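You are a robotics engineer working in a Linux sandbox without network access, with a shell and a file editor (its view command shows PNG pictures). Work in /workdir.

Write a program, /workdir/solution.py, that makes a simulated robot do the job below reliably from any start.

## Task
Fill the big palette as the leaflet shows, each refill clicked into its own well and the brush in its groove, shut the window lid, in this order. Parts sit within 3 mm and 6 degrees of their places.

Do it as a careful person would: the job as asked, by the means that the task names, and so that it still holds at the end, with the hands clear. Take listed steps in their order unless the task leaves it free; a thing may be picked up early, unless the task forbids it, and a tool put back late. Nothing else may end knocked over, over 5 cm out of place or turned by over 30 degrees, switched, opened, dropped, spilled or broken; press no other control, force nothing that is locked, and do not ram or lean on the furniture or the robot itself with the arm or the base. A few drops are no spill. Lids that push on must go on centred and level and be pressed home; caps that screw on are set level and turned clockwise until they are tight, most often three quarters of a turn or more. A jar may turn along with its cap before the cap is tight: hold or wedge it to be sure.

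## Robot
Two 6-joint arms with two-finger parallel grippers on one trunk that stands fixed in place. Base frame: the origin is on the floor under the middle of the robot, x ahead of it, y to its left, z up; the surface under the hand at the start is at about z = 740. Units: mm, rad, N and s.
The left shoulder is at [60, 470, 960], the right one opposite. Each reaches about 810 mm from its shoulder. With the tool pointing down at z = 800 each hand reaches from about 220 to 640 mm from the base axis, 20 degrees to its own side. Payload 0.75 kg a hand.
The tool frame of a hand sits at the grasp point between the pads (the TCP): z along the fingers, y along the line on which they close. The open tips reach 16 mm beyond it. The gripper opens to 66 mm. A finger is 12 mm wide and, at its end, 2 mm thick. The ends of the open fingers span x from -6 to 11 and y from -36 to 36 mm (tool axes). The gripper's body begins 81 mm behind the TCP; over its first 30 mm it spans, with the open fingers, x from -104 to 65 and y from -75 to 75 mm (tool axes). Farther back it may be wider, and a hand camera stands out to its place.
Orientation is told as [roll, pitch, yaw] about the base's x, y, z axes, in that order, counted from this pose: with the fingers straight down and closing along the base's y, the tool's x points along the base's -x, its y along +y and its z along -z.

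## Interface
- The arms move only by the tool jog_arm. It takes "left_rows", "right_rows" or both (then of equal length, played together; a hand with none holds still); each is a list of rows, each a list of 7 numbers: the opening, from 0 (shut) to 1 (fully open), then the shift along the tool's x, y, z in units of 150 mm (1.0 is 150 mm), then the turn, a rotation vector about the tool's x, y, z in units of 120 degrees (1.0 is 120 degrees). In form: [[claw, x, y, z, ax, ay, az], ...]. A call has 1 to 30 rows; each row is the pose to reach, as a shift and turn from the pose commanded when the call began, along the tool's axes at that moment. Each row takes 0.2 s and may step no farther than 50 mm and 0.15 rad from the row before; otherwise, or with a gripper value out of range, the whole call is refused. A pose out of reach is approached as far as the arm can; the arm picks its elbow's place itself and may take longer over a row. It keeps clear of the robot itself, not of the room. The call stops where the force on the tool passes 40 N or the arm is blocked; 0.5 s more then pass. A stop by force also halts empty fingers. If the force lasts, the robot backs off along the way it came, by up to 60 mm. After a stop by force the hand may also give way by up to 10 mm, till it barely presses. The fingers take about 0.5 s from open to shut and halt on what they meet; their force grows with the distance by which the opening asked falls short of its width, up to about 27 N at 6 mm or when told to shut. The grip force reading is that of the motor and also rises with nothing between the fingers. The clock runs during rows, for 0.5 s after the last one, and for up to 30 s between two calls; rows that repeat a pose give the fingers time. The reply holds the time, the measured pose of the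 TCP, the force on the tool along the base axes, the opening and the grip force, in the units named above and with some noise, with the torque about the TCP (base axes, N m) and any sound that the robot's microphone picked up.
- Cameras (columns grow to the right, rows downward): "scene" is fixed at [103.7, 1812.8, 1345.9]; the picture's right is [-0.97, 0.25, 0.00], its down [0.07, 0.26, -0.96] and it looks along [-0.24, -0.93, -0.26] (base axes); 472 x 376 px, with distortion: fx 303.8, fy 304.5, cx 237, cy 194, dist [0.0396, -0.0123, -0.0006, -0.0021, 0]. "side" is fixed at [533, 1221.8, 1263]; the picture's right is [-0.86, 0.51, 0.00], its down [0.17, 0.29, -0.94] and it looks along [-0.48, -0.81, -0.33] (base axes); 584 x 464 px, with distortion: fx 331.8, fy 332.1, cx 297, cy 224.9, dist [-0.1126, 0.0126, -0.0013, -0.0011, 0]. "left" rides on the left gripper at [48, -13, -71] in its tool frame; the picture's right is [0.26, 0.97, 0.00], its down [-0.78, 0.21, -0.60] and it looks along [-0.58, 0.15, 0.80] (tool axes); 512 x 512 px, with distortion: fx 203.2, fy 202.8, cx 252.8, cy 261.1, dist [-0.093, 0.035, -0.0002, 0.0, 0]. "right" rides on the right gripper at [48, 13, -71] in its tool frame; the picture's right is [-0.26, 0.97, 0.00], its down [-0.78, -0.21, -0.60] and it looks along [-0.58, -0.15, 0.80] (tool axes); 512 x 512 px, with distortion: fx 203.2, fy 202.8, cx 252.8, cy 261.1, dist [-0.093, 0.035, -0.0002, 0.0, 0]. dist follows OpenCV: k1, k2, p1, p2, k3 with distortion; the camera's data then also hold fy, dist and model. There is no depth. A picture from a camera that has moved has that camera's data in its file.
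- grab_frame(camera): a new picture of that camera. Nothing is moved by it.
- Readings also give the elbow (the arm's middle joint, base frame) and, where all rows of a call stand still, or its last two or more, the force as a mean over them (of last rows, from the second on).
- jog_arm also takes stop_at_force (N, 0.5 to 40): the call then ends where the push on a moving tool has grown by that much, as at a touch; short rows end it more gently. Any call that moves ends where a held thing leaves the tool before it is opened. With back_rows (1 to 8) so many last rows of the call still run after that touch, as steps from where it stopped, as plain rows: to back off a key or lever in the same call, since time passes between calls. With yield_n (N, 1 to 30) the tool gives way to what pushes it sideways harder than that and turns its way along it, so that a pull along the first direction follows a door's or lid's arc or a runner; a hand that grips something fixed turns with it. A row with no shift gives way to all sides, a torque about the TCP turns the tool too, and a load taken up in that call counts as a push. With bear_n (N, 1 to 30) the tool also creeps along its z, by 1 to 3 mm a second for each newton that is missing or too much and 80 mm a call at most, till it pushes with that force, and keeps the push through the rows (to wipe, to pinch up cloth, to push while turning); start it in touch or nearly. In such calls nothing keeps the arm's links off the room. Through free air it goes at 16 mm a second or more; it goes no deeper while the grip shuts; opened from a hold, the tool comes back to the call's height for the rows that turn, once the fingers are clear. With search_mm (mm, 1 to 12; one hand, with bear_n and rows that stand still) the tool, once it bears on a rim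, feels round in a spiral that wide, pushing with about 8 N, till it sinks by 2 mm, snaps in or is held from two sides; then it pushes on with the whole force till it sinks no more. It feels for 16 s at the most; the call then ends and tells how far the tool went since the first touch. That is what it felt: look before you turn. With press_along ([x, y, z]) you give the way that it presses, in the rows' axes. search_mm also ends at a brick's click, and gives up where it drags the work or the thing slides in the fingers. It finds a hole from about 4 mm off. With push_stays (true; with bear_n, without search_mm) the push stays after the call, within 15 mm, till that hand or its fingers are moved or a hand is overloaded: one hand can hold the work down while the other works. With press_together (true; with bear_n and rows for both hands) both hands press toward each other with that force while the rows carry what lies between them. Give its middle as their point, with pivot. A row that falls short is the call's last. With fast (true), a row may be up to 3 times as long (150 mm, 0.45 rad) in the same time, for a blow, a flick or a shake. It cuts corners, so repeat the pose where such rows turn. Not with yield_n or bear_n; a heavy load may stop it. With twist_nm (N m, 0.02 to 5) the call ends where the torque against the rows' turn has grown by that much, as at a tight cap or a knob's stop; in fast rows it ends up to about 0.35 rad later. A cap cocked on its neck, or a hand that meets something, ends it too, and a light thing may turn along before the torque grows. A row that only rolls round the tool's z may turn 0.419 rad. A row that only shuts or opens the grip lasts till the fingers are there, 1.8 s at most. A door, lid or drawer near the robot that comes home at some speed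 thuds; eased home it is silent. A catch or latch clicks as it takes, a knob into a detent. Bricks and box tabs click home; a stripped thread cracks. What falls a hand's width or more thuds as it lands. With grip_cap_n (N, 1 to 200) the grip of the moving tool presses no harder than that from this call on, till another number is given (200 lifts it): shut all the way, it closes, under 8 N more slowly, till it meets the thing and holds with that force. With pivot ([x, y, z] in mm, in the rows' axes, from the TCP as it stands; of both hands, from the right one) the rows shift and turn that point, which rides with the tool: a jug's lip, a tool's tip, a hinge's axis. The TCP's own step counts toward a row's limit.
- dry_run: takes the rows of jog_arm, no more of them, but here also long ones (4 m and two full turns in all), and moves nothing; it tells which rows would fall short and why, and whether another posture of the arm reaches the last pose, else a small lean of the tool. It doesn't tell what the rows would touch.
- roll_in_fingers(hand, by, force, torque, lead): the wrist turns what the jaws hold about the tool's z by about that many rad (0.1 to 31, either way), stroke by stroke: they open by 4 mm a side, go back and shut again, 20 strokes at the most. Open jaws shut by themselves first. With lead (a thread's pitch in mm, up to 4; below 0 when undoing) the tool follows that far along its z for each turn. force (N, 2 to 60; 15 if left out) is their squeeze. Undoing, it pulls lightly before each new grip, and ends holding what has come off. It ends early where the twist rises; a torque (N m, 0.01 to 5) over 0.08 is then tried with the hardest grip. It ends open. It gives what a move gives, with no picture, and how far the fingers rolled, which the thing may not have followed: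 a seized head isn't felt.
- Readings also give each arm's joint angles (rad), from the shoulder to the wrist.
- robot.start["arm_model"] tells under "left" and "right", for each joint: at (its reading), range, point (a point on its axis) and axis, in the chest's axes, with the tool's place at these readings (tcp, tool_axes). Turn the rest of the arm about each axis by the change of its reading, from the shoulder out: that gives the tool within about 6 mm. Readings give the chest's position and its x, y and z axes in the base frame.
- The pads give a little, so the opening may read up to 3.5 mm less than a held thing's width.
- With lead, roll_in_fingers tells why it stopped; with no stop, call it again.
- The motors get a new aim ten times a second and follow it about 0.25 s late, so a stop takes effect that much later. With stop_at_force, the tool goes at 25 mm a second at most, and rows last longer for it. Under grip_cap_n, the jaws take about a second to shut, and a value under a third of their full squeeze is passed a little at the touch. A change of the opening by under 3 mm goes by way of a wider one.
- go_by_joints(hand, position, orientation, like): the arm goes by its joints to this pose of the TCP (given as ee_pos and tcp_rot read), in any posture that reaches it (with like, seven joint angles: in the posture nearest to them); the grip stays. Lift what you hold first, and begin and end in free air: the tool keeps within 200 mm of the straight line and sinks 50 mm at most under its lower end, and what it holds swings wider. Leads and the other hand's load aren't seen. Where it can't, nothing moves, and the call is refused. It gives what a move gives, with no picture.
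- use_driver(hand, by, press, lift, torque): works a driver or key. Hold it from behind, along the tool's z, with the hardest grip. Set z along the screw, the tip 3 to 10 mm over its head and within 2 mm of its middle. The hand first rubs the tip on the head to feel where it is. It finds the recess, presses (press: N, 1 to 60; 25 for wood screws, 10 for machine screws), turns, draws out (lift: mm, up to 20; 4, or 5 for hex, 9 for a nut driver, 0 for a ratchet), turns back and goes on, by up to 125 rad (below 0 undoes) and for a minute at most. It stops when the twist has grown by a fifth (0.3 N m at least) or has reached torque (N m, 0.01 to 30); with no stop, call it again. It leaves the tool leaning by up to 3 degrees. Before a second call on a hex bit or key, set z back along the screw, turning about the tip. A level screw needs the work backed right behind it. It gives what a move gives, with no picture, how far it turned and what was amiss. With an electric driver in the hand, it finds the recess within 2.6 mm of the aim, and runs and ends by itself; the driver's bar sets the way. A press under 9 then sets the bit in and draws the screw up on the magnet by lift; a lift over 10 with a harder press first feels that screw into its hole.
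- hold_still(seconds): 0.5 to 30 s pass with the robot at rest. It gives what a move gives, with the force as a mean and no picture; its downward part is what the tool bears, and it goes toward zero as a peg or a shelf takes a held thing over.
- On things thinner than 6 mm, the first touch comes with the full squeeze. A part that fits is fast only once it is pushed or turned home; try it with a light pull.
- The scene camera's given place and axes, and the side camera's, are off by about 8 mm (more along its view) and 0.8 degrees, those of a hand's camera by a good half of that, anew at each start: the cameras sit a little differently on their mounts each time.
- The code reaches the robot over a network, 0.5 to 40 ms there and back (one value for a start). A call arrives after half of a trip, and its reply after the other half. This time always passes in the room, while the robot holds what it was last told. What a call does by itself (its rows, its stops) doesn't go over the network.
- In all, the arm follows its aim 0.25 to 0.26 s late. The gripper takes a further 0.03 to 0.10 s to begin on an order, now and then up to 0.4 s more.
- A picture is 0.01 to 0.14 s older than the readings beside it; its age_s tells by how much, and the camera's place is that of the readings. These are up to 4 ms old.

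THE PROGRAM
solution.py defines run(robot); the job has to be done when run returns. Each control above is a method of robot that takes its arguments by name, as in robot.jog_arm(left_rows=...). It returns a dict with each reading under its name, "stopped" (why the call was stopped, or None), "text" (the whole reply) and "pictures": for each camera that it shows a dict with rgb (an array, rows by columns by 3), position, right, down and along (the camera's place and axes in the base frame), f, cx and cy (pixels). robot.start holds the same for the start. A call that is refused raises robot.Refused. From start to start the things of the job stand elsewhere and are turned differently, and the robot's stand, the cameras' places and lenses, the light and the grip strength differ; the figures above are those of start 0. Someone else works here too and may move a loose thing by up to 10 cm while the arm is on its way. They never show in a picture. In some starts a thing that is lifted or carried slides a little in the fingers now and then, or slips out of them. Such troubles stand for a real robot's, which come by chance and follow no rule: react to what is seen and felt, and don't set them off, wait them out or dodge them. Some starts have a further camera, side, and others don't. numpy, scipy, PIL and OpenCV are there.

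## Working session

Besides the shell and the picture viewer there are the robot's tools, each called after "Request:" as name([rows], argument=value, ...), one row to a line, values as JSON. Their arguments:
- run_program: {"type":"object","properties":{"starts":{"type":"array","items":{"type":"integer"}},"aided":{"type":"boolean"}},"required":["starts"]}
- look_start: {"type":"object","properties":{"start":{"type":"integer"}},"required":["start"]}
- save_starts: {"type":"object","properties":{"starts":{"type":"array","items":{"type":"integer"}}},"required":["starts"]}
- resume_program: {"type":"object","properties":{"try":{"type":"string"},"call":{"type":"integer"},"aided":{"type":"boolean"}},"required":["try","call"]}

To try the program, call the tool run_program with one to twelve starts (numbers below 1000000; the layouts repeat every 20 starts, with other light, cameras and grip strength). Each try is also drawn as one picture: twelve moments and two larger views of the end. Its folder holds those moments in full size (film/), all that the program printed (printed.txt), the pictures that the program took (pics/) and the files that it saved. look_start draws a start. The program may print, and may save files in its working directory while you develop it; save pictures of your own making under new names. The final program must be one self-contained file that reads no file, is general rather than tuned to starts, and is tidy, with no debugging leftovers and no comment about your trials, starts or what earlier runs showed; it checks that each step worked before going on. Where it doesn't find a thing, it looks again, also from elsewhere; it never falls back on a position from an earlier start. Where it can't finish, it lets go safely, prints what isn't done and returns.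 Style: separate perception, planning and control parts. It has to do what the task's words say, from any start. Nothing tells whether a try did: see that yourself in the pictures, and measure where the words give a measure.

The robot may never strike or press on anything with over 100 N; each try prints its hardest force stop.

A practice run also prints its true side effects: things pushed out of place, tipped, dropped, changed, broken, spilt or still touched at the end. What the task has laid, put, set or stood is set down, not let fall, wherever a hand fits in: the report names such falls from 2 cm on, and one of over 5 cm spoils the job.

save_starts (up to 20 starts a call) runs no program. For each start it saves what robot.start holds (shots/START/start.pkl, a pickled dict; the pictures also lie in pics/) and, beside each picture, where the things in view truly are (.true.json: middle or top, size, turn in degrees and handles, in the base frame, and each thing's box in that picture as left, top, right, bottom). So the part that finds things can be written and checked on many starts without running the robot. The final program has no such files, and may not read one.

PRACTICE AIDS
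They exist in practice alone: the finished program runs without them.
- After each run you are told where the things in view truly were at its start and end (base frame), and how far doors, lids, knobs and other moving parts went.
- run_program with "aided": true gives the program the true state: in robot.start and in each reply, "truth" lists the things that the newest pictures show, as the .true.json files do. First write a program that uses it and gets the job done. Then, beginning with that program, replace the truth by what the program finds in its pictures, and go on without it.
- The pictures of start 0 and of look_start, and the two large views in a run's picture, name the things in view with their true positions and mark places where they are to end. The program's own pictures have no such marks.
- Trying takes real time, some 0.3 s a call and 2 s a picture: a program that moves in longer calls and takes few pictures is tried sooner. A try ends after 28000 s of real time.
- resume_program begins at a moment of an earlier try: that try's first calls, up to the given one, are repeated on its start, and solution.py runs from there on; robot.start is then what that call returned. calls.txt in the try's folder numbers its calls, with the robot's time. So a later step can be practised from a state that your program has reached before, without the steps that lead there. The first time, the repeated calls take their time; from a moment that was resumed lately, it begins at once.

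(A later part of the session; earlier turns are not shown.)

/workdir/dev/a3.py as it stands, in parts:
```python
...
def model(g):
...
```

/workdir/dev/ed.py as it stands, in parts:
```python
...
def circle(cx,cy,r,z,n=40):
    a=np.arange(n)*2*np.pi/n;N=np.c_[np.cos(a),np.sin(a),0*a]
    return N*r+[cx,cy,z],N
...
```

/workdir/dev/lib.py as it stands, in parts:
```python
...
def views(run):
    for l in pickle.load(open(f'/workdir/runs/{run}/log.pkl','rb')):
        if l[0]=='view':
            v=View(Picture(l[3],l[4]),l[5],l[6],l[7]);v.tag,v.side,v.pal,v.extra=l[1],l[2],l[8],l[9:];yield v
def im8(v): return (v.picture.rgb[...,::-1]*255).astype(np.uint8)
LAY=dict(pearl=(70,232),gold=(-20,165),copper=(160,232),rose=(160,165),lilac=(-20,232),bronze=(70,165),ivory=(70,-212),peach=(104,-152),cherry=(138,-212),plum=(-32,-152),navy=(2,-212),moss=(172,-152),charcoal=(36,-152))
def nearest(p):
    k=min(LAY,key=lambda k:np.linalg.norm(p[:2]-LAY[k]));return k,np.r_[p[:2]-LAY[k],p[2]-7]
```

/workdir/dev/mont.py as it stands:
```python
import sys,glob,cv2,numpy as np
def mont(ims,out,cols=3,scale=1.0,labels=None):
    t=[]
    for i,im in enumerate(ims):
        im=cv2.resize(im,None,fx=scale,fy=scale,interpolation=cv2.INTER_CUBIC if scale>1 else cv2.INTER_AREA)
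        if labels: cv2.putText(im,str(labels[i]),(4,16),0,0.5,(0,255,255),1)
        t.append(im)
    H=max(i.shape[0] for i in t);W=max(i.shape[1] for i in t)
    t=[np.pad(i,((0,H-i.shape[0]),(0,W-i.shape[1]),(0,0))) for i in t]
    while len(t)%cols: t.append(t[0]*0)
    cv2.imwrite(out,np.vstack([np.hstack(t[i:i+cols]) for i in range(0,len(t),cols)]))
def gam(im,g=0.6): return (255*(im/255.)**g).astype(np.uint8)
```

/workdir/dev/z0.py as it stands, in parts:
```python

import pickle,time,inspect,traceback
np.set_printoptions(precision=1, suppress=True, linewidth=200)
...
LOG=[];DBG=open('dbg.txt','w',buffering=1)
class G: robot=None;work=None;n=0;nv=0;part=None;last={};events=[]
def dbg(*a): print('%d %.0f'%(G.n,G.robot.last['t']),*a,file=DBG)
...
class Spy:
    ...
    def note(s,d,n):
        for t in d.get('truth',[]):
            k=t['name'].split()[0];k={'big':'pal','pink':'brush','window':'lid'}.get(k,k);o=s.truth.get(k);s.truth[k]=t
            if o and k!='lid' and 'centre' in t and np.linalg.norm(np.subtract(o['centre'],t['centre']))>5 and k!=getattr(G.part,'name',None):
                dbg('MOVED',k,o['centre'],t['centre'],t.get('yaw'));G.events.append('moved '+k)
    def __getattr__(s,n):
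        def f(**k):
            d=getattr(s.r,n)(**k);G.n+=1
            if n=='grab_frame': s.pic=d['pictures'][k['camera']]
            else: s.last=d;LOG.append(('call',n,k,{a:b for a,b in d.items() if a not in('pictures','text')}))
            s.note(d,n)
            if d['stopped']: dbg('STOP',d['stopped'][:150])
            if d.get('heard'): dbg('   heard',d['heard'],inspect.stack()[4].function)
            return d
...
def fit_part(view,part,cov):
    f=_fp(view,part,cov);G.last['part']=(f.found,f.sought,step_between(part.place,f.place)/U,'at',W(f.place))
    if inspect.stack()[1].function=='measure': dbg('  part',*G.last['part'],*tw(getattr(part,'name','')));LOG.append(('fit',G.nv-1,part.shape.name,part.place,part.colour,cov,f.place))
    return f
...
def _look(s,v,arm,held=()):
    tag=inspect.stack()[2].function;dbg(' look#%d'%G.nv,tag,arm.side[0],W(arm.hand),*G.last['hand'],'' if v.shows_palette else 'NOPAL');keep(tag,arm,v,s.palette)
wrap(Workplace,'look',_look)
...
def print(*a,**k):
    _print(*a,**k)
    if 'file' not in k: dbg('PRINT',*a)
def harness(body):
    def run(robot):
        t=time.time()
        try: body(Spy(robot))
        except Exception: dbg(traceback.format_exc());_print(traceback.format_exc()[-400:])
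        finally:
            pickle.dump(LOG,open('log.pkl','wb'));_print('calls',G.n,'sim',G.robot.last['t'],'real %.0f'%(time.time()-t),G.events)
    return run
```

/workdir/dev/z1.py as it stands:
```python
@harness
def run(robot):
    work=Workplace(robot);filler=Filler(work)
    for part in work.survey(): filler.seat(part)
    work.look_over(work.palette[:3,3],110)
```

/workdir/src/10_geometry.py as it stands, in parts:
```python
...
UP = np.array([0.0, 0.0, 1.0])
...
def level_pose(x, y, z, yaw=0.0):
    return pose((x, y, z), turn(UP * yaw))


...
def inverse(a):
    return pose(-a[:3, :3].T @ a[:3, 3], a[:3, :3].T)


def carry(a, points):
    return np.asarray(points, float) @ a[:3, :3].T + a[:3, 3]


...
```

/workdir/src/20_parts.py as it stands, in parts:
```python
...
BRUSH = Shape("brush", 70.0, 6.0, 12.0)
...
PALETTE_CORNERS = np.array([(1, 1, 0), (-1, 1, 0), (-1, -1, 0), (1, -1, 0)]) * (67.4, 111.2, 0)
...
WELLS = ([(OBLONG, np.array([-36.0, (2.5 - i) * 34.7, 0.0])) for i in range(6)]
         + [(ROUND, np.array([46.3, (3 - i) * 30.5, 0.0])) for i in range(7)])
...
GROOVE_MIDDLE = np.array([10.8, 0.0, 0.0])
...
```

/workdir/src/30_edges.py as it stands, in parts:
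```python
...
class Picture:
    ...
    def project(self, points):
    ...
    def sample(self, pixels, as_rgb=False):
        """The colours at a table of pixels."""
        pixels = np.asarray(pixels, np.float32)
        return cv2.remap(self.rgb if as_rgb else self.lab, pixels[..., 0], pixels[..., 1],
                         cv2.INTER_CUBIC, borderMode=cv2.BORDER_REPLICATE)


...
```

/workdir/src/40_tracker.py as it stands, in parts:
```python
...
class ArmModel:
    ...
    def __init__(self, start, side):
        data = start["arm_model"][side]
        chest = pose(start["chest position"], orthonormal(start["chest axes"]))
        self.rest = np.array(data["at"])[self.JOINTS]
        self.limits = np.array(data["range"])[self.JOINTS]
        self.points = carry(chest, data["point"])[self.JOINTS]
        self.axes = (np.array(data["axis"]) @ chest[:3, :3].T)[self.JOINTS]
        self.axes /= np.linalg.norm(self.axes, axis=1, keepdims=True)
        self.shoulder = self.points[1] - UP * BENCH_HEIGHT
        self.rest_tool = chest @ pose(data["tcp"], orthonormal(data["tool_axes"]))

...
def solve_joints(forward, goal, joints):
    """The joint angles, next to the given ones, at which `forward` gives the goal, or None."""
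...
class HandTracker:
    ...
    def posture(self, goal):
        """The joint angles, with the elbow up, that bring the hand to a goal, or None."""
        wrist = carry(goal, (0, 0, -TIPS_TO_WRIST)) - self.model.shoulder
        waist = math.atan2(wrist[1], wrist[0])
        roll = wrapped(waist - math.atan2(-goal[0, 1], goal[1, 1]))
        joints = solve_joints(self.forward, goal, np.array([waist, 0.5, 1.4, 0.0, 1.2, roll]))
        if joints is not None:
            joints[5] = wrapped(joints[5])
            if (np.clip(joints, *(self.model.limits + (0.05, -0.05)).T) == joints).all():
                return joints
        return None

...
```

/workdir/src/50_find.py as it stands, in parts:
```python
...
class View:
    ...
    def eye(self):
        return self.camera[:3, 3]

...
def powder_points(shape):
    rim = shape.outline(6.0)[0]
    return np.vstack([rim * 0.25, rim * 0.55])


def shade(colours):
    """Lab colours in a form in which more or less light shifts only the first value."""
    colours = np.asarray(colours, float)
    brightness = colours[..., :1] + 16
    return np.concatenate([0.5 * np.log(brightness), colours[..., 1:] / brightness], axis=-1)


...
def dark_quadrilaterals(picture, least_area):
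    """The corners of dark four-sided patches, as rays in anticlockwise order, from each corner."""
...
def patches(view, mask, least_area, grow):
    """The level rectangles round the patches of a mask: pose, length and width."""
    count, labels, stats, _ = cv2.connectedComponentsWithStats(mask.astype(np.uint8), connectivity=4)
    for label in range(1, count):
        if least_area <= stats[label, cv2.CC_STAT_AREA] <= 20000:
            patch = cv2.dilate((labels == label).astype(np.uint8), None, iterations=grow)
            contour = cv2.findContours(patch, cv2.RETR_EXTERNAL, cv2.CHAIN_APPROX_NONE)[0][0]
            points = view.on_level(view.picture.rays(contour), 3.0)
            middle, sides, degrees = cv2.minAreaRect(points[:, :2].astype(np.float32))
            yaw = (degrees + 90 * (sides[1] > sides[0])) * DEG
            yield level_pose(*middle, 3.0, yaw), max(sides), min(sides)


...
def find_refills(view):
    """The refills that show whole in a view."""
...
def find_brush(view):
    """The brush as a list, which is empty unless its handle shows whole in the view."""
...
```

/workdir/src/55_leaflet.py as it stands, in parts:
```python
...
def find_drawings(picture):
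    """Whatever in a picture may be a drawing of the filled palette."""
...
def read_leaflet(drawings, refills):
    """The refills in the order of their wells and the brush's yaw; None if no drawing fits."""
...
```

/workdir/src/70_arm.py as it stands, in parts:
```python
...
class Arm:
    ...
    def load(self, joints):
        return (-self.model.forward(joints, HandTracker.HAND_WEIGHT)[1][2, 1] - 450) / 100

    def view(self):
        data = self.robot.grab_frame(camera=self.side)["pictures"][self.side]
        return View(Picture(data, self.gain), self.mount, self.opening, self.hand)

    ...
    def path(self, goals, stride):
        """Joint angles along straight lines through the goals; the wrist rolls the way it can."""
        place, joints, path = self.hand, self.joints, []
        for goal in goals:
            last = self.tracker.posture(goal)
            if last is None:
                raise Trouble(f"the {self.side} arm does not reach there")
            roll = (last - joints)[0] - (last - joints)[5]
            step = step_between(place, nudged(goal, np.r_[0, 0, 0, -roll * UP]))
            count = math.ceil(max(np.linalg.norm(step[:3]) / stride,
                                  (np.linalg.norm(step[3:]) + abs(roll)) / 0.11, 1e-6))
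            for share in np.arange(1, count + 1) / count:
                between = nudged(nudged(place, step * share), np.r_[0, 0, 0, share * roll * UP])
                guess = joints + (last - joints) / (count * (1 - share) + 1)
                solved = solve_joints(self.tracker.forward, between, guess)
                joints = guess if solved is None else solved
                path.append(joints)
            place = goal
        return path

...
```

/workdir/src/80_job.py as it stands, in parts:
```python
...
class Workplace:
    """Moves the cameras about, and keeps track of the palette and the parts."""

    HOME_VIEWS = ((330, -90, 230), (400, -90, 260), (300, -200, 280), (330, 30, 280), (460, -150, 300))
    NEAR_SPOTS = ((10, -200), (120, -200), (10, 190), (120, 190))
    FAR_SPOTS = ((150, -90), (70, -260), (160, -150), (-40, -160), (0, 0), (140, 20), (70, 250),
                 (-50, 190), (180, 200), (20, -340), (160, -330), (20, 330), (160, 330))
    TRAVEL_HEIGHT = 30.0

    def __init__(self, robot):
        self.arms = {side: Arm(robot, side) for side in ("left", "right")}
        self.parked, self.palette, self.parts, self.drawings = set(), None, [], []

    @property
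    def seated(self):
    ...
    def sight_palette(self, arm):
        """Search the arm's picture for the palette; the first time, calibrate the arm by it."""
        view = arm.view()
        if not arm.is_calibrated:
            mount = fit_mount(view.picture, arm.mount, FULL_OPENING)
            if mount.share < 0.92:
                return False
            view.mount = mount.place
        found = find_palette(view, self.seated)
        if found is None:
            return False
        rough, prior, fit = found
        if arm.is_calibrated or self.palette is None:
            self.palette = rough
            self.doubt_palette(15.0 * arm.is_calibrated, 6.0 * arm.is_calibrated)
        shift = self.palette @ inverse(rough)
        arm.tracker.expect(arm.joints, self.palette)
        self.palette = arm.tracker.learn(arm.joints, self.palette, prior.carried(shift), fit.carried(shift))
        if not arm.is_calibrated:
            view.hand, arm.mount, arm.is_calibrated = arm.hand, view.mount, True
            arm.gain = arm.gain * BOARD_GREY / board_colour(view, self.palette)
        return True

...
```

```bash
cd /workdir && cut -c1-190 runs/015_start0/dbg.txt
```

```text
1 0 sight#0 left True (array([310.6, -74.3,   0. ]), 2.0) [1.11, 1.19, 1.31]
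2 0 sight#1 right False (array([310.6, -74.3,   0. ]), 2.0) [1.31, 1.31, 1.31]
5 13 sight#2 right True (array([310.6, -74.3,   0. ]), 2.0) [1.18, 1.25, 1.35]
7 18  look#3 look_over r [  30.3 -199.   142.5] 203 207 [ 3.2 -0.7  1.3  0.1 -0.  -0.2] 
9 24  look#4 look_over r [ 136.  -202.5  142.3] 10 10 [-0.1 -0.6 -0.  -0.  -0.1  0. ] NOPAL
13 33  look#5 look_over l [ 25.8 191.7 145.6] 194 271 [-1.7 -0.   0.7 -0.1  0.1 -0.2] 
15 38  look#6 look_over l [133.5 193.3 140.5] 21 21 [-0.   2.3 -0.1  0.  -0.1  0. ] NOPAL
16 43 MOVED white [505.0, -492.0, 759.0] [325.0, -712.0, 757.0] -90.0
17 44 MOVED white [325.0, -712.0, 757.0] [505.0, -492.0, 759.0] None
19 47  look#7 look_over r [163.1 -92.8 141.7] 13 13 [ 0.5 -1.1  0.1  0.  -0.1  0. ] NOPAL
21 52  look#8 look_over r [  87.8 -260.   140.4] 35 35 [-0.2 -0.6  0.3  0.  -0.  -0. ] 
23 57  look#9 look_over r [ 176.  -150.1  142.6] 0 0 [0. 0. 0. 0. 0. 0.] NOPAL
25 62  look#10 look_over r [ -20.6 -161.4  137.6] 283 326 [ 0.4  0.3 -0.5 -0.  -0.1 -0. ] 
27 67  look#11 look_over r [ 15.7  -1.8 137.7] 568 614 [ 0.8 -0.   0.3 -0.1  0.   0. ] 
27 67   found pearl [ 69.8 230.8   7. ] T [ 70. 232.   7.] -90.0 0
27 67   found gold [-20.3 164.2   7. ] T [-20. 165.   7.] -90.0 0
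27 67   found copper [160.4 230.8   7. ] T [160. 232.   7.] -90.0 0
27 67   found rose [160.5 163.1   7. ] T [160. 165.   7.] -90.0 0
27 67   found lilac [-20.  233.3   7. ] T [-20. 232.   7.] -90.0 0
27 67   found bronze [ 69.5 163.2   7. ] T [ 70. 165.   7.] -90.0 0
27 67   found ivory [  70.9 -212.8    7. ] T [  70. -212.    7.] 90.0 0
27 67   found peach [ 104.2 -152.2    7. ] T [ 104. -152.    7.] 90.0 0
27 67   found cherry [ 138.5 -212.6    7. ] T [ 138. -212.    7.] 90.0 0
27 67   found plum [ -32.1 -151.6    7. ] T [ -32. -152.    7.] 90.0 0
27 67   found navy [   1.8 -212.     7. ] T [   2. -212.    7.] 90.0 0
27 67   found moss [ 172.8 -153.3    7. ] T [ 172. -152.    7.] 90.0 0
27 67   found charcoal [  35.9 -152.5    7. ] T [  36. -152.    7.] 90.0 0
27 67   found brush [  69.7 -270.2   11. ] T [  70. -270.   11.] 0.0 0
27 67 PLAN pearl left tilt 1 yaw -88 cost 1.1
28 74 MOVED white [505.0, -492.0, 759.0] [325.0, -712.0, 757.0] -90.0
29 76 MOVED white [325.0, -712.0, 757.0] [505.0, -492.0, 759.0] None
29 76 MOVED white [505.0, -492.0, 759.0] [325.0, -712.0, 757.0] -90.0
32 86  look#12 take l [ 68.4 233.3  27. ] 35 64 [-1.7  1.9 -0.3 -0.1 -0.2 -0. ] 
32 86   part 60 60 [ 0.4  2.5  0.8  1.6 -0.2 -0.3] at [ 70.3 233.3   7.8] T [ 70. 232.   7.] -90.0 0
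35 90   settle True [ 0.7 -0.6  0.1  0.5 -0.3 -0.1]
36 91   grip 0 48.0
40 96  look#13 bring l [-31.2  82.1  11.5] 207 258 [ 4.1 -2.6 -0.8 -0.1  0.3  0.1] 
40 96   part 44 44 [ 0.2  0.2  1.4 -0.8  0.1  0. ] at [-31.1  83.1  16.8] T [-31.  83.  17.] -89.0 1
40 96   held [ 1.   0.2 -5.2] 48.0
48 104   settle False [ 0.7  0.   0.   0.   0.7 -0.1]
50 106   push 2 [0.5 0.5 2.1] F [-1.0, 2.6, 6.5] T [-36.  88.   8.] -89.0 1
51 107   push 2 [0.5 0.5 2.1] F [0.3, -0.5, 8.0] T [-36.  88.   8.] -89.0 1
52 108   push 3 [0.5 0.4 2. ] F [0.6, 2.8, 6.2] T [-36.  88.   8.] -89.0 1
54 111   grip 55.2 55.7
56 112  look#14 try_to_seat l [-35.   85.3  25.2] 256 315 [ 0.2  0.1  0.   0.1  0.1 -0.1] 
56 112   part 60 60 [ 0.5  0.1  0.9 -1.1 -0.5  0.2] at [-35.5  86.9   6.4] T [-36.  87.   7.] -90.0 0
57 116   grip 0 0.0
61 120   settle True [ 0.4  0.1 -0.7  0.2 -0.3  0.2]
62 121    heard snap follow
63 122   push 4 [-0.3  0.   1. ] F [-1.1, 2.1, 7.7] T [-36.  87.   6.] -90.0 0
64 123   push 8 [-0.3  0.   0.9] F [-1.7, 2.0, 13.0] T [-36.  87.   6.] -90.0 0
66 125 PLAN gold left tilt 10 yaw -88 cost 1.5
68 127  look#15 take l [-21.4 165.4  22.2] 150 185 [ 0.5  1.5 -0.7  0.  -0.   0. ] 
68 127   part 58 58 [-0.1  1.   0.4  0.6 -0.1 -0.3] at [-19.6 166.3   7.4] T [-20. 165.   7.] -90.0 0
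70 130   settle True [ 0.1 -0.6  0.7  0.2 -0.1 -0.1]
71 131   grip 0 48.1
75 136  look#16 bring l [-36.2  48.8  12.7] 199 287 [-0.8 -1.5 -0.2 -0.1  0.1  0. ] 
75 136   part 44 44 [ 0.  -0.2  0.4  0.  -0.1  0.2] at [-36.2  51.6  15.7] T [-36.  52.  16.] -90.0 1
75 136   held [ 2.2 -0.  -3.4] 48.1
80 141   settle True [ 0.2  0.6 -0.7  0.2 -0.1 -0.1]
82 143   push 2 [-0.4  0.5  0.7] F [-3.2, 7.5, 5.3] T [-37.  53.   6.] -90.0 1
84 146    heard snap grip
84 146   grip 55.2 55.1
86 147  look#17 try_to_seat l [-37.7  49.8  22.7] 266 339 [-0.3  0.1 -0.1  0.1  0.1  0.1] 
86 147   part 58 58 [-0.1  0.1  0.1  0.8 -0.4 -0. ] at [-36.1  52.2   5.6] T [-36.  52.   6.] -90.0 0
87 150   grip 0 0.2
89 152   settle True [-0.1 -0.1  0.2  0.1  0.  -0.2]
91 154   push 4 [ 0.3 -1.   1. ] F [1.9, -5.3, 6.7] T [-36.  52.   6.] -90.0 0
92 156   push 8 [ 0.2 -0.7  0.8] F [2.2, -5.3, 9.0] T [-36.  52.   6.] -90.0 0
94 158 PLAN copper left tilt 15 yaw -88 cost 2.2
96 161  look#18 take l [159.2 229.9  27.4] 0 0 [0. 0. 0. 0. 0. 0.] NOPAL
96 161   part 58 58 [-0.3  3.3  0.7  1.  -0.4  0.2] at [160.2 234.3   7.7] T [160. 232.   7.] -90.0 0
98 164   settle True [-0.9 -1.   0.5 -0.3  0.2  0.2]
99 165   grip 0 48.5
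103 171  look#19 bring l [-34.6  14.5  14. ] 203 264 [-0.4 -0.9 -0.3  0.1  0.   0. ] 
103 171   part 44 44 [-0.   0.6  0.9  0.  -0.4  0.1] at [-34.6  17.4  17.7] T [-35.  19.  18.] -90.0 1
103 171   held [ 1.8  0.  -4.4] 48.5
104 172   settle True [ 0.2  0.1 -0.7  0.1  0.2 -0.2]
106 174   push 2 [ 0.5 -1.   1.8] F [3.5, -8.2, 2.2] T [-35.  18.   8.] -90.0 1
107 176   push 2 [ 0.2 -0.5  1.8] F [-1.0, 1.8, 2.0] T [-36.  18.   8.] -90.0 1
109 178   grip 55.2 55.2
111 180  look#20 try_to_seat l [-36.5  13.4  24.5] 236 292 [-0.1  0.  -0.2  0.1  0.   0.1] 
111 180   part 58 58 [ 0.1 -0.5  0.6  0.9 -0.5  0.2] at [-35.9  16.8   6.1] T [-36.  18.   7.] -90.0 0
112 183   grip 0 0.0
113 184   settle True [-0.3 -0.9 -1.3  0.1 -0.2 -0.1]
114 185    heard snap follow
115 186   push 4 [-0.8  0.1  0.8] F [-3.4, 3.7, 6.5] T [-36.  18.   6.] -90.0 0
116 187   push 8 [-0.8  0.3  0.6] F [-0.8, -0.4, 9.6] T [-36.  18.   6.] -90.0 0
118 189 PLAN rose left tilt -25 yaw 92 cost 2.9
120 197 PRINT Trying again: the left arm was held up on its way.
120 197 PLAN rose left tilt -25 yaw 92 cost 2.9
120 197 PRINT Trying again: the left arm does not reach there.
120 197 PLAN rose left tilt -25 yaw 92 cost 2.9
120 197 PRINT Trying again: the left arm does not reach there.
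120 197 PLAN rose left tilt -25 yaw 92 cost 2.9
120 197 PRINT Trying again: the left arm does not reach there.
120 197 PLAN rose left tilt -25 yaw 92 cost 2.9
120 197 PRINT Trying again: the left arm does not reach there.
120 197 PLAN rose left tilt -25 yaw 92 cost 2.9
120 197 PRINT Trying again: the left arm does not reach there.
120 197 Traceback (most recent call last):
  File "solution.py", line 1570, in run
    try: body(Spy(robot))
         ~~~~^^^^^^^^^^^^
  File "solution.py", line 1578, in run
    for part in work.survey(): filler.seat(part)
                               ~~~~~~~~~~~^^^^^^
  File "solution.py", line 1498, in seat
    raise Trouble(f"one {part.shape.name} would not go into its place")
<run_path>.Trouble: one highlighter would not go into its place
```

```bash
cd /workdir && sed -i "s/k={'big':'pal','pink':'brush','window':'lid'}.get(k,k)/k={'big refill palette':'pal','pink eye brush':'brush','window lid':'lid'}.get(t['name'],k if 'refill' in t['name'] else t['name'])/" dev/z0.py && cat > dev/c7.py <<'EOF'
from lib import *
L=pickle.load(open('/workdir/runs/015_start0/log.pkl','rb'))
C=[l for l in L if l[0]=='call']
for c in C[-3:]:
    print(len(c[2].get('left_rows',[])),c[3]['t'],c[3]['left_ee_pos'],c[3]['left_tcp_rot'],c[3]['left_joint angles'])
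print(np.array(C[-2][2]['left_rows'])[::3]);print(np.array(C[-1][2]['left_rows'])[::3])
for i,v in enumerate(views('015_start0')):
    if v.tag=='look_over':
        t=time.time();F=find_refills(v)+find_brush(v);D=list(find_drawings(v.picture))
        print(i,[nearest((inverse(v.pal)@p.place)[:3,3])[0] if p.shape is not BRUSH else 'brush' for p in F],len(D),[d.unevenness.max().round(2) for d in D],time.time()-t)
EOF
python dev/c7.py
```

```text
4 189.4 [264.2, -51.8, 804.3] [-0.021, -0.318, -1.498] [1.154, 0.724, 0.0, 1.374, 0.183, 0.759, -0.464]
30 196.0 [408.1, 64.1, 800.8] [0.049, 0.288, 2.414] [0.857, 0.654, 0.0, 1.517, 0.019, 0.679, -3.033]
7 196.7 [408.3, 63.9, 800.7] [0.049, 0.292, 2.414] [0.857, 0.654, 0.0, 1.518, 0.019, 0.674, -3.033]
[[ 0.96  0.04 -0.03  0.05  0.    0.01  0.  ]
 [ 0.96  0.12  0.1   0.06  0.03  0.04  0.13]
 [ 0.96  0.19  0.22  0.04  0.05  0.07  0.26]
 [ 0.96  0.26  0.34  0.02  0.07  0.1   0.4 ]
 [ 0.96  0.34  0.44 -0.04  0.08  0.12  0.53]
 [ 0.96  0.39  0.56 -0.1   0.07  0.13  0.67]
 [ 0.96  0.48  0.68 -0.13  0.06  0.14  0.8 ]
 [ 0.96  0.56  0.8  -0.16  0.05  0.14  0.94]
 [ 0.96  0.65  0.93 -0.19  0.02  0.13  1.07]
 [ 0.96  0.74  1.07 -0.22 -0.    0.11  1.2 ]]
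[[ 0.96 -0.05 -0.05  0.06 -0.02 -0.    0.04]
 [ 0.96 -0.04 -0.23  0.04 -0.06  0.03  0.16]
 [ 0.96 -0.04 -0.29  0.05 -0.08  0.04  0.2 ]]
3 ['plum', 'navy', 'charcoal', 'ivory', 'peach', 'cherry', 'moss', 'brush'] 7 [np.float64(0.19), np.float64(0.14), np.float64(0.05), np.float64(0.15), np.float64(0.15), np.float64(0.13), np.float64(0.02)] 0.9597387313842773
4 ['ivory', 'peach', 'cherry', 'moss', 'brush'] 5 [np.float64(0.1), np.float64(0.11), np.float64(0.09), np.float64(0.14), np.float64(0.19)] 0.9357292652130127
5 ['gold', 'lilac', 'bronze', 'pearl', 'rose', 'copper', 'rose'] 3 [np.float64(0.07), np.float64(0.17), np.float64(0.14)] 0.8578903675079346
6 ['bronze', 'pearl', 'rose', 'copper', 'rose'] 9 [np.float64(0.11), np.float64(0.15), np.float64(0.1), np.float64(0.15), np.float64(0.14), np.float64(0.15), np.float64(0.11), np.float64(0.15), np.float64(0.09)] 1.0229897499084473
7 ['ivory', 'peach', 'cherry', 'moss'] 9 [np.float64(0.17), np.float64(0.1), np.float64(0.17), np.float64(0.13), np.float64(0.15), np.float64(0.19), np.float64(0.13), np.float64(0.19), np.float64(0.17)] 0.8648312091827393
8 ['navy', 'charcoal', 'ivory', 'peach', 'cherry', 'brush'] 12 [np.float64(0.19), np.float64(0.19), np.float64(0.15), np.float64(0.14), np.float64(0.06), np.float64(0.16), np.float64(0.13), np.float64(0.06), np.float64(0.17), np.float64(0.17), np.float64(0.18), np.float64(0.05)] 1.378129243850708
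9 ['ivory', 'peach', 'cherry', 'moss'] 6 [np.float64(0.16), np.float64(0.19), np.float64(0.19), np.float64(0.18), np.float64(0.16), np.float64(0.17)] 1.0912718772888184
10 ['plum', 'navy', 'charcoal', 'ivory', 'peach', 'moss', 'cherry'] 14 [np.float64(0.08), np.float64(0.06), np.float64(0.07), np.float64(0.09), np.float64(0.07), np.float64(0.16), np.float64(0.09), np.float64(0.19), np.float64(0.12), np.float64(0.09), np.float64(0.15), np.float64(0.1), np.float64(0.14), np.float64(0.11)] 1.2006056308746338
11 ['gold', 'plum', 'navy', 'charcoal', 'moss'] 31 [np.float64(0.13), np.float64(0.14), np.float64(0.19), np.float64(0.11), np.float64(0.04), np.float64(0.18), np.float64(0.07), np.float64(0.08), np.float64(0.09), np.float64(0.14), np.float64(0.15), np.float64(0.13), np.float64(0.1), np.float64(0.05), np.float64(0.2), np.float64(0.02), np.float64(0.08), np.float64(0.11), np.float64(0.11), np.float64(0.13), np.float64(0.16), np.float64(0.17), np.float64(0.02), np.float64(0.07), np.float64(0.1), np.float64(0.19), np.float64(0.16), np.float64(0.02), np.float64(0.09), np.float64(0.06), np.float64(0.17)] 2.5654633045196533
```

```bash
cd /workdir && python - <<'EOF'
s=open('src/40_tracker.py').read()
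s=s.replace('''        self.shoulder = self.points[1]''','''        self.handedness = np.sign(self.axes[0, 2])
        self.shoulder = self.points[1]''')
s=s.replace('''        joints = solve_joints(self.forward, goal, np.array([waist, 0.5, 1.4, 0.0, 1.2, roll]))
''','''        waist, roll = self.model.handedness * np.array([waist, roll])
        joints = solve_joints(self.forward, goal, np.array([waist, 0.5, 1.4, 0.0, 1.2, roll]))
''')
open('src/40_tracker.py','w').write(s)
s=open('src/70_arm.py').read()
s=s.replace("roll = (last - joints)[0] - (last - joints)[5]","roll = self.model.handedness * ((last - joints)[0] - (last - joints)[5])")
open('src/70_arm.py','w').write(s)
EOF
cat > dev/c8.py <<'EOF'
from lib import *
V=list(views('015_start0'));ims=[]
for i in (3,4,5,7):
    v=V[i];im=im8(v).copy()
    for p in find_refills(v):
        u=v.picture.project(carry(inverse(v.camera),p.place[:3,3]));cv2.circle(im,tuple(u.astype(int)),3,(0,255,0),-1)
        if i==5: print(p.shape.name,(inverse(v.pal)@p.place)[:3,3],p.colour)
    ims.append(im[::-1,::-1])
mont(ims,'v/a.png',4,0.9)
EOF
python dev/c8.py
```

```text
highlighter [-20.12 165.89   9.3 ] [63.75 -1.08 43.18]
highlighter [-20.03 232.31  11.14] [ 55.16  22.96 -35.82]
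highlighter [ 73.26 165.18   0.8 ] [29.49 12.32 19.84]
highlighter [ 71.45 233.44   5.69] [76.93 -0.54 -3.79]
highlighter [158.82 165.73  10.73] [58.36 25.35 -3.75]
highlighter [163.62 233.6    4.95] [52.07 25.77 37.86]
highlighter [478.81  65.43   2.45] [15.69 -0.01 -2.09]
```

View /workdir/v/a.png

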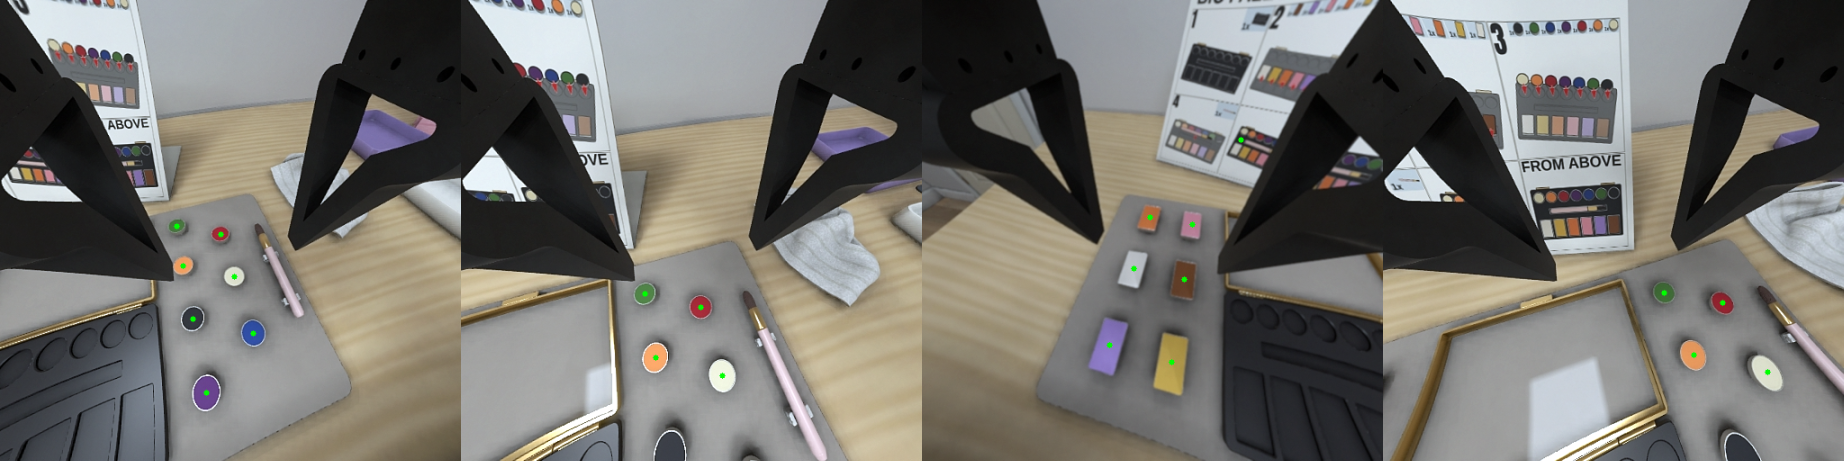

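```bash
cd /workdir && python - <<'EOF'
s=open('src/50_find.py').read()
s=s.replace('''            yield level_pose(*middle, 3.0, yaw), max(sides), min(sides)
''','''            if np.linalg.norm(middle - view.eye[:2]) < 1.4 * view.eye[2]:
                yield level_pose(*middle, 3.0, yaw), max(sides), min(sides)
''')
open('src/50_find.py','w').write(s)
EOF
cat > dev/c4.py <<'EOF'
from lib import *
for run in sys.argv[1:]:
    V=list(views(run));P={}
    for v in V:
        if v.tag in('side','look_over'):
            for p in find_refills(v):
                k,d=nearest((inverse(v.pal)@p.place)[:3,3]);p.name=k;P.setdefault(k,p)
                if np.linalg.norm(d)>15: print('FALSE',k,d)
    P=[P[k] for k in LAY];real=shade([p.colour for p in P])
    for i,v in enumerate(V):
        if v.tag not in('side','look_over'): continue
        D=list(find_drawings(v.picture));c=[]
        for d in D:
            drawn=d.shades-d.shades.mean(0);drawn=drawn*real.std(0)/(drawn.std(0)+1e-3)+real.mean(0)
            g=np.linalg.norm(drawn-real,axis=1);c.append((round((g+d.unevenness).max(),2),round(g.max(),2),list(LAY)[g.argmax()]))
        r=read_leaflet(D,P);print(run,i,len(D),r and [p.name for p in r[0]]==list(LAY),[tuple(map(str,x)) for x in sorted(c)[:3]])
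EOF
python dev/c4.py 015_start0
```

```text
015_start0 3 7 None [('1.16', '1.15', 'cherry'), ('1.19', '1.19', 'peach'), ('1.38', '1.37', 'moss')]
015_start0 4 5 None [('1.43', '1.32', 'pearl'), ('1.66', '1.61', 'ivory'), ('1.71', '1.54', 'charcoal')]
015_start0 5 3 None [('1.33', '1.29', 'moss'), ('1.37', '1.37', 'lilac'), ('1.83', '1.81', 'moss')]
015_start0 6 9 None [('1.35', '1.34', 'bronze'), ('1.35', '1.35', 'cherry'), ('1.44', '1.34', 'navy')]
015_start0 7 9 None [('1.26', '1.19', 'moss'), ('1.28', '1.22', 'moss'), ('1.49', '1.37', 'lilac')]
015_start0 8 12 None [('1.14', '1.09', 'peach'), ('1.14', '1.12', 'navy'), ('1.17', '1.15', 'ivory')]
015_start0 9 6 None [('1.35', '1.32', 'moss'), ('1.47', '1.46', 'navy'), ('1.57', '1.5', 'moss')]
015_start0 10 14 None [('1.1', '1.07', 'navy'), ('1.13', '1.11', 'moss'), ('1.14', '1.13', 'plum')]
015_start0 11 31 True [('0.18', '0.13', 'cherry'), ('0.18', '0.14', 'cherry'), ('0.19', '0.12', 'cherry')]
```

```bash
cd /workdir && cat > dev/c9.py <<'EOF'
from lib import *
V=list(views('015_start0'));v=V[7];pic=v.picture;ims=[]
for c in dark_quadrilaterals(pic,1200):
    px=pic.project(c)
    H=cv2.getPerspectiveTransform(PALETTE_CORNERS[:,:2].astype('f4'),c[:,:2].astype('f4'))
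    sh=lambda p:shade(pic.sample(pic.project((p+UP)@H.T)[None])[0])
    S=[sh(m+powder_points(s)) for s,m in WELLS];un=[np.linalg.norm(s-np.median(s,0),axis=1).mean() for s in S]
    lr=[sh(GROOVE_MIDDLE+np.outer(np.arange(52,64),(0,w,0)))[:,0].mean() for w in(1,-1)]
    if np.linalg.norm(px.mean(0)-(305,275))<25 and max(un)<.35:
        print(px.ravel().round(),max(un).round(2),np.round(lr,2))
        Y,X=np.meshgrid(np.arange(120,-120,-.5),np.arange(75,-75,-.5))
        ims.append((pic.sample(pic.project(np.stack([X,Y,X*0+1],-1)@H.T),True).clip(0,1)[...,::-1]*255).astype('u1'))
if ims: mont(ims[:6],'v/a.png',3)
EOF
python dev/c9.py
```

```text
(no output)
```

```bash
cd /workdir && sed -i 's/if np.linalg.norm(px.mean(0)-(305,275))<25 and max(un)<.35/if np.linalg.norm(px.mean(0)-(293,271))<45 and max(un)<.3/' dev/c9.py && python dev/c9.py && python - <<'EOF'
import sys;sys.path.insert(0,'/workdir/dev')
from lib import *
v=list(views('015_start0'))[7];pic=v.picture
value = cv2.GaussianBlur(pic.rgb.max(axis=2), (0, 0), 0.6)
print(np.percentile(value,90))
mont([im8(v)[220:330,220:370]]+[np.dstack([(value<l*np.percentile(value,90)).astype('u1')*255]*3)[220:330,220:370] for l in (.25,.35,.45,.55,.75)],'v/a.png',3,3)
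EOF
```

```text
0.852888
```

View /workdir/v/a.png

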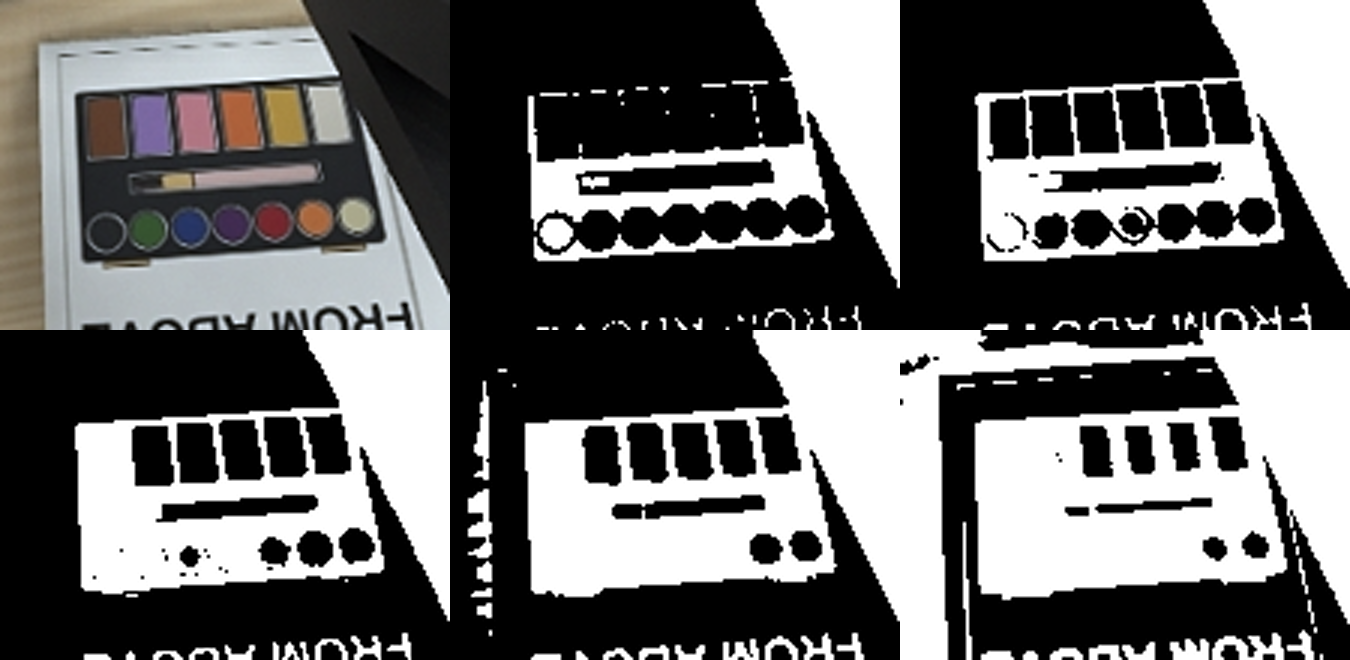

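```bash
cd /workdir && python - <<'EOF'
s=open('src/80_job.py').read()
s=s.replace('''    NEAR_SPOTS = ((10, -200), (120, -200), (10, 190), (120, 190))
    FAR_SPOTS = ((150, -90), (70, -260), (160, -150), (-40, -160), (0, 0), (140, 20), (70, 250),
''','''    NEAR_SPOTS = ((10, -200), (120, -200), (50, -80), (10, 190), (120, 190))
    FAR_SPOTS = ((0, 0), (140, 20), (150, -130), (70, -260), (-40, -160), (70, 100), (70, 250),
''')
s=s.replace('''        rough, prior, fit = found
''','''        rough, prior, fit = found
        self.drawings += find_drawings(view.picture)
''')
open('src/80_job.py','w').write(s)
s=open('dev/z0.py').read()
s=s.replace("d=getattr(s.r,n)(**k);G.n+=1","t0=time.time();d=getattr(s.r,n)(**k);G.n+=1;G.tm[n]=G.tm.get(n,0)+time.time()-t0")
s=s.replace("class G: ","class G: tm={};")
s=s.replace("'real %.0f'%(time.time()-t),","'real %.0f cpu %.0f'%(time.time()-t,time.process_time()),{k:round(v) for k,v in G.tm.items()},")
s=s.replace("inspect.stack()[4].function","sys._getframe(4).f_code.co_name").replace("inspect.stack()[1].function","sys._getframe(1).f_code.co_name").replace("inspect.stack()[2].function","sys._getframe(2).f_code.co_name").replace("import pickle,time,inspect","import pickle,time,sys")
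open('dev/z0.py','w').write(s)
EOF
cat src/*.py dev/z0.py dev/z1.py > solution.py
```

```text
(no output)
```

Request:
run_program(starts=[0,17], aided=true)

```text
start 0: the program ran to its end; ended at 245 s after 130 calls; force stops 0; side effects: none; picture: runs/016_start0/film.png
truly, at the start (base frame, mm): pink eye brush middle [375.0, -330.0, 761.0], turned 0.0 degrees; pearl highlighter refill middle [375.0, 172.0, 759.0], turned -90.0 degrees; gold highlighter refill middle [285.0, 105.0, 759.0], turned -90.0 degrees; copper highlighter refill middle [465.0, 172.0, 759.0], turned -90.0 degrees; rose highlighter refill middle [465.0, 105.0, 759.0], turned -90.0 degrees; lilac highlighter refill middle [285.0, 172.0, 759.0], turned -90.0 degrees; bronze highlighter refill middle [375.0, 105.0, 759.0], turned -90.0 degrees; ivory eyeshadow refill middle [375.0, -272.0, 759.0], turned 90.0 degrees; peach eyeshadow refill middle [409.0, -212.0, 759.0], turned 90.0 degrees; cherry eyeshadow refill middle [443.0, -272.0, 759.0], turned 90.0 degrees; plum eyeshadow refill middle [273.0, -212.0, 759.0], turned 90.0 degrees; navy eyeshadow refill middle [307.0, -272.0, 759.0], turned 90.0 degrees; moss eyeshadow refill middle [477.0, -212.0, 759.0], turned 90.0 degrees; charcoal eyeshadow refill middle [341.0, -212.0, 759.0], turned 90.0 degrees; window lid middle [445.0, -60.0, 750.0], turned to 180.0 degrees (shut 0.0, open 180.0); big refill palette middle [307.0, -60.0, 754.0], turned -90.0 degrees
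truly, at the end (base frame, mm): pink eye brush middle [375.0, -330.0, 761.0], turned 0.0 degrees; pearl highlighter refill middle [269.0, 28.0, 758.0], turned -90.0 degrees; gold highlighter refill middle [387.0, 347.0, 744.0], turned -177.0 degrees; copper highlighter refill middle [465.0, 172.0, 759.0], turned -90.0 degrees; rose highlighter refill middle [465.0, 105.0, 759.0], turned -90.0 degrees; lilac highlighter refill middle [285.0, 172.0, 759.0], turned -90.0 degrees; bronze highlighter refill middle [375.0, 105.0, 759.0], turned -90.0 degrees; peach eyeshadow refill middle [409.0, -212.0, 759.0], turned 90.0 degrees; cherry eyeshadow refill middle [443.0, -272.0, 759.0], turned 90.0 degrees; moss eyeshadow refill middle [477.0, -212.0, 759.0], turned 90.0 degrees; window lid middle [445.0, -60.0, 750.0], turned to 180.0 degrees (shut 0.0, open 180.0); white wash cloth middle [505.0, -492.0, 759.0]; beige work board middle [375.0, -60.0, 750.0], turned -90.0 degrees; white tray middle [325.0, -712.0, 757.0], turned -90.0 degrees; big refill palette middle [307.0, -60.0, 754.0], turned -90.0 degrees; lilac tray middle [640.0, -755.0, 757.0], turned -90.0 degrees
truly, parts that move: window lid turns from 0 (shut) to 180 (open) degrees: 180 at the start, 180 to 180 on the way, 180 at the end
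Trying again: the highlighter is not where it should be.
ile "solution.py", line 1582, in run
    for part in work.survey(): filler.seat(part)
                               ~~~~~~~~~~~^^^^^^
  File "solution.py", line 1499, in seat
    self.work.seek_part(part)
    ~~~~~~~~~~~~~~~~~~~^^^^^^
  File "solution.py", line 1373, in seek_part
    raise Trouble(f"one {part.shape.name} is not to be found")
<run_path>.Trouble: one highlighter is not to be found

calls 130 sim 244.5 real 321 cpu 61 {'grab_frame': 42, 'jog_arm': 211} []

start 17: the program ran to its end; ended at 310 s after 201 calls; force stops 0; side effects: none; picture: runs/016_start17/film.png
truly, at the start (base frame, mm): pink eye brush middle [475.0, -380.0, 761.0], turned 0.0 degrees; pearl highlighter refill middle [475.0, 122.0, 759.0], turned -90.0 degrees; gold highlighter refill middle [385.0, 55.0, 759.0], turned -90.0 degrees; copper highlighter refill middle [565.0, 122.0, 759.0], turned -90.0 degrees; rose highlighter refill middle [565.0, 55.0, 759.0], turned -90.0 degrees; lilac highlighter refill middle [385.0, 122.0, 759.0], turned -90.0 degrees; bronze highlighter refill middle [475.0, 55.0, 759.0], turned -90.0 degrees; ivory eyeshadow refill middle [475.0, -322.0, 759.0], turned 90.0 degrees; peach eyeshadow refill middle [509.0, -262.0, 759.0], turned 90.0 degrees; cherry eyeshadow refill middle [543.0, -322.0, 759.0], turned 90.0 degrees; plum eyeshadow refill middle [373.0, -262.0, 759.0], turned 90.0 degrees; navy eyeshadow refill middle [407.0, -322.0, 759.0], turned 90.0 degrees; moss eyeshadow refill middle [577.0, -262.0, 759.0], turned 90.0 degrees; charcoal eyeshadow refill middle [441.0, -262.0, 759.0], turned 90.0 degrees; window lid middle [545.0, -110.0, 750.0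], turned to 180.0 degrees (shut 0.0, open 180.0); big refill palette middle [407.0, -110.0, 754.0], turned -90.0 degrees
truly, at the end (base frame, mm): pink eye brush middle [475.0, -380.0, 761.0], turned 0.0 degrees; pearl highlighter refill middle [369.0, -23.0, 758.0], turned -90.0 degrees; gold highlighter refill middle [369.0, -57.0, 758.0], turned -90.0 degrees; copper highlighter refill middle [369.0, -92.0, 758.0], turned -90.0 degrees; rose highlighter refill middle [369.0, -127.0, 758.0], turned -90.0 degrees; lilac highlighter refill middle [369.0, -162.0, 758.0], turned -90.0 degrees; bronze highlighter refill middle [475.0, 55.0, 759.0], turned -90.0 degrees; ivory eyeshadow refill middle [475.0, -322.0, 759.0], turned 90.0 degrees; peach eyeshadow refill middle [509.0, -262.0, 759.0], turned 90.0 degrees; cherry eyeshadow refill middle [543.0, -322.0, 759.0], turned 90.0 degrees; plum eyeshadow refill middle [373.0, -262.0, 759.0], turned 90.0 degrees; navy eyeshadow refill middle [407.0, -322.0, 759.0], turned 90.0 degrees; moss eyeshadow refill middle [577.0, -262.0, 759.0], turned 90.0 degrees; charcoal eyeshadow refill middle [441.0, -262.0, 759.0], turned 90.0 degrees; window lid middle [545.0, -110.0, 750.0], turned to 180.0 degrees (shut 0.0, open 180.0); big refill palette middle [407.0, -110.0, 754.0], turned -90.0 degrees
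truly, parts that move: window lid turns from 0 (shut) to 180 (open) degrees: 180 at the start, 180 to 180 on the way, 180 at the end
Trying again: the highlighter is not between the fingers.
Trying again: the right arm does not reach there.
Trying again: the right arm does not reach there.
Trying again: the right arm does not reach there.
Trying again: the right arm does not reach there.
Trying again: the right arm does not reach there.
Trying again: the right arm does not reach there.
"solution.py", line 1574, in run
    try: body(Spy(robot))
         ~~~~^^^^^^^^^^^^
  File "solution.py", line 1582, in run
    for part in work.survey(): filler.seat(part)
                               ~~~~~~~~~~~^^^^^^
  File "solution.py", line 1502, in seat
    raise Trouble(f"one {part.shape.name} would not go into its place")
<run_path>.Trouble: one highlighter would not go into its place

calls 201 sim 310.4 real 368 cpu 35 {'grab_frame': 27, 'jog_arm': 297} []
```

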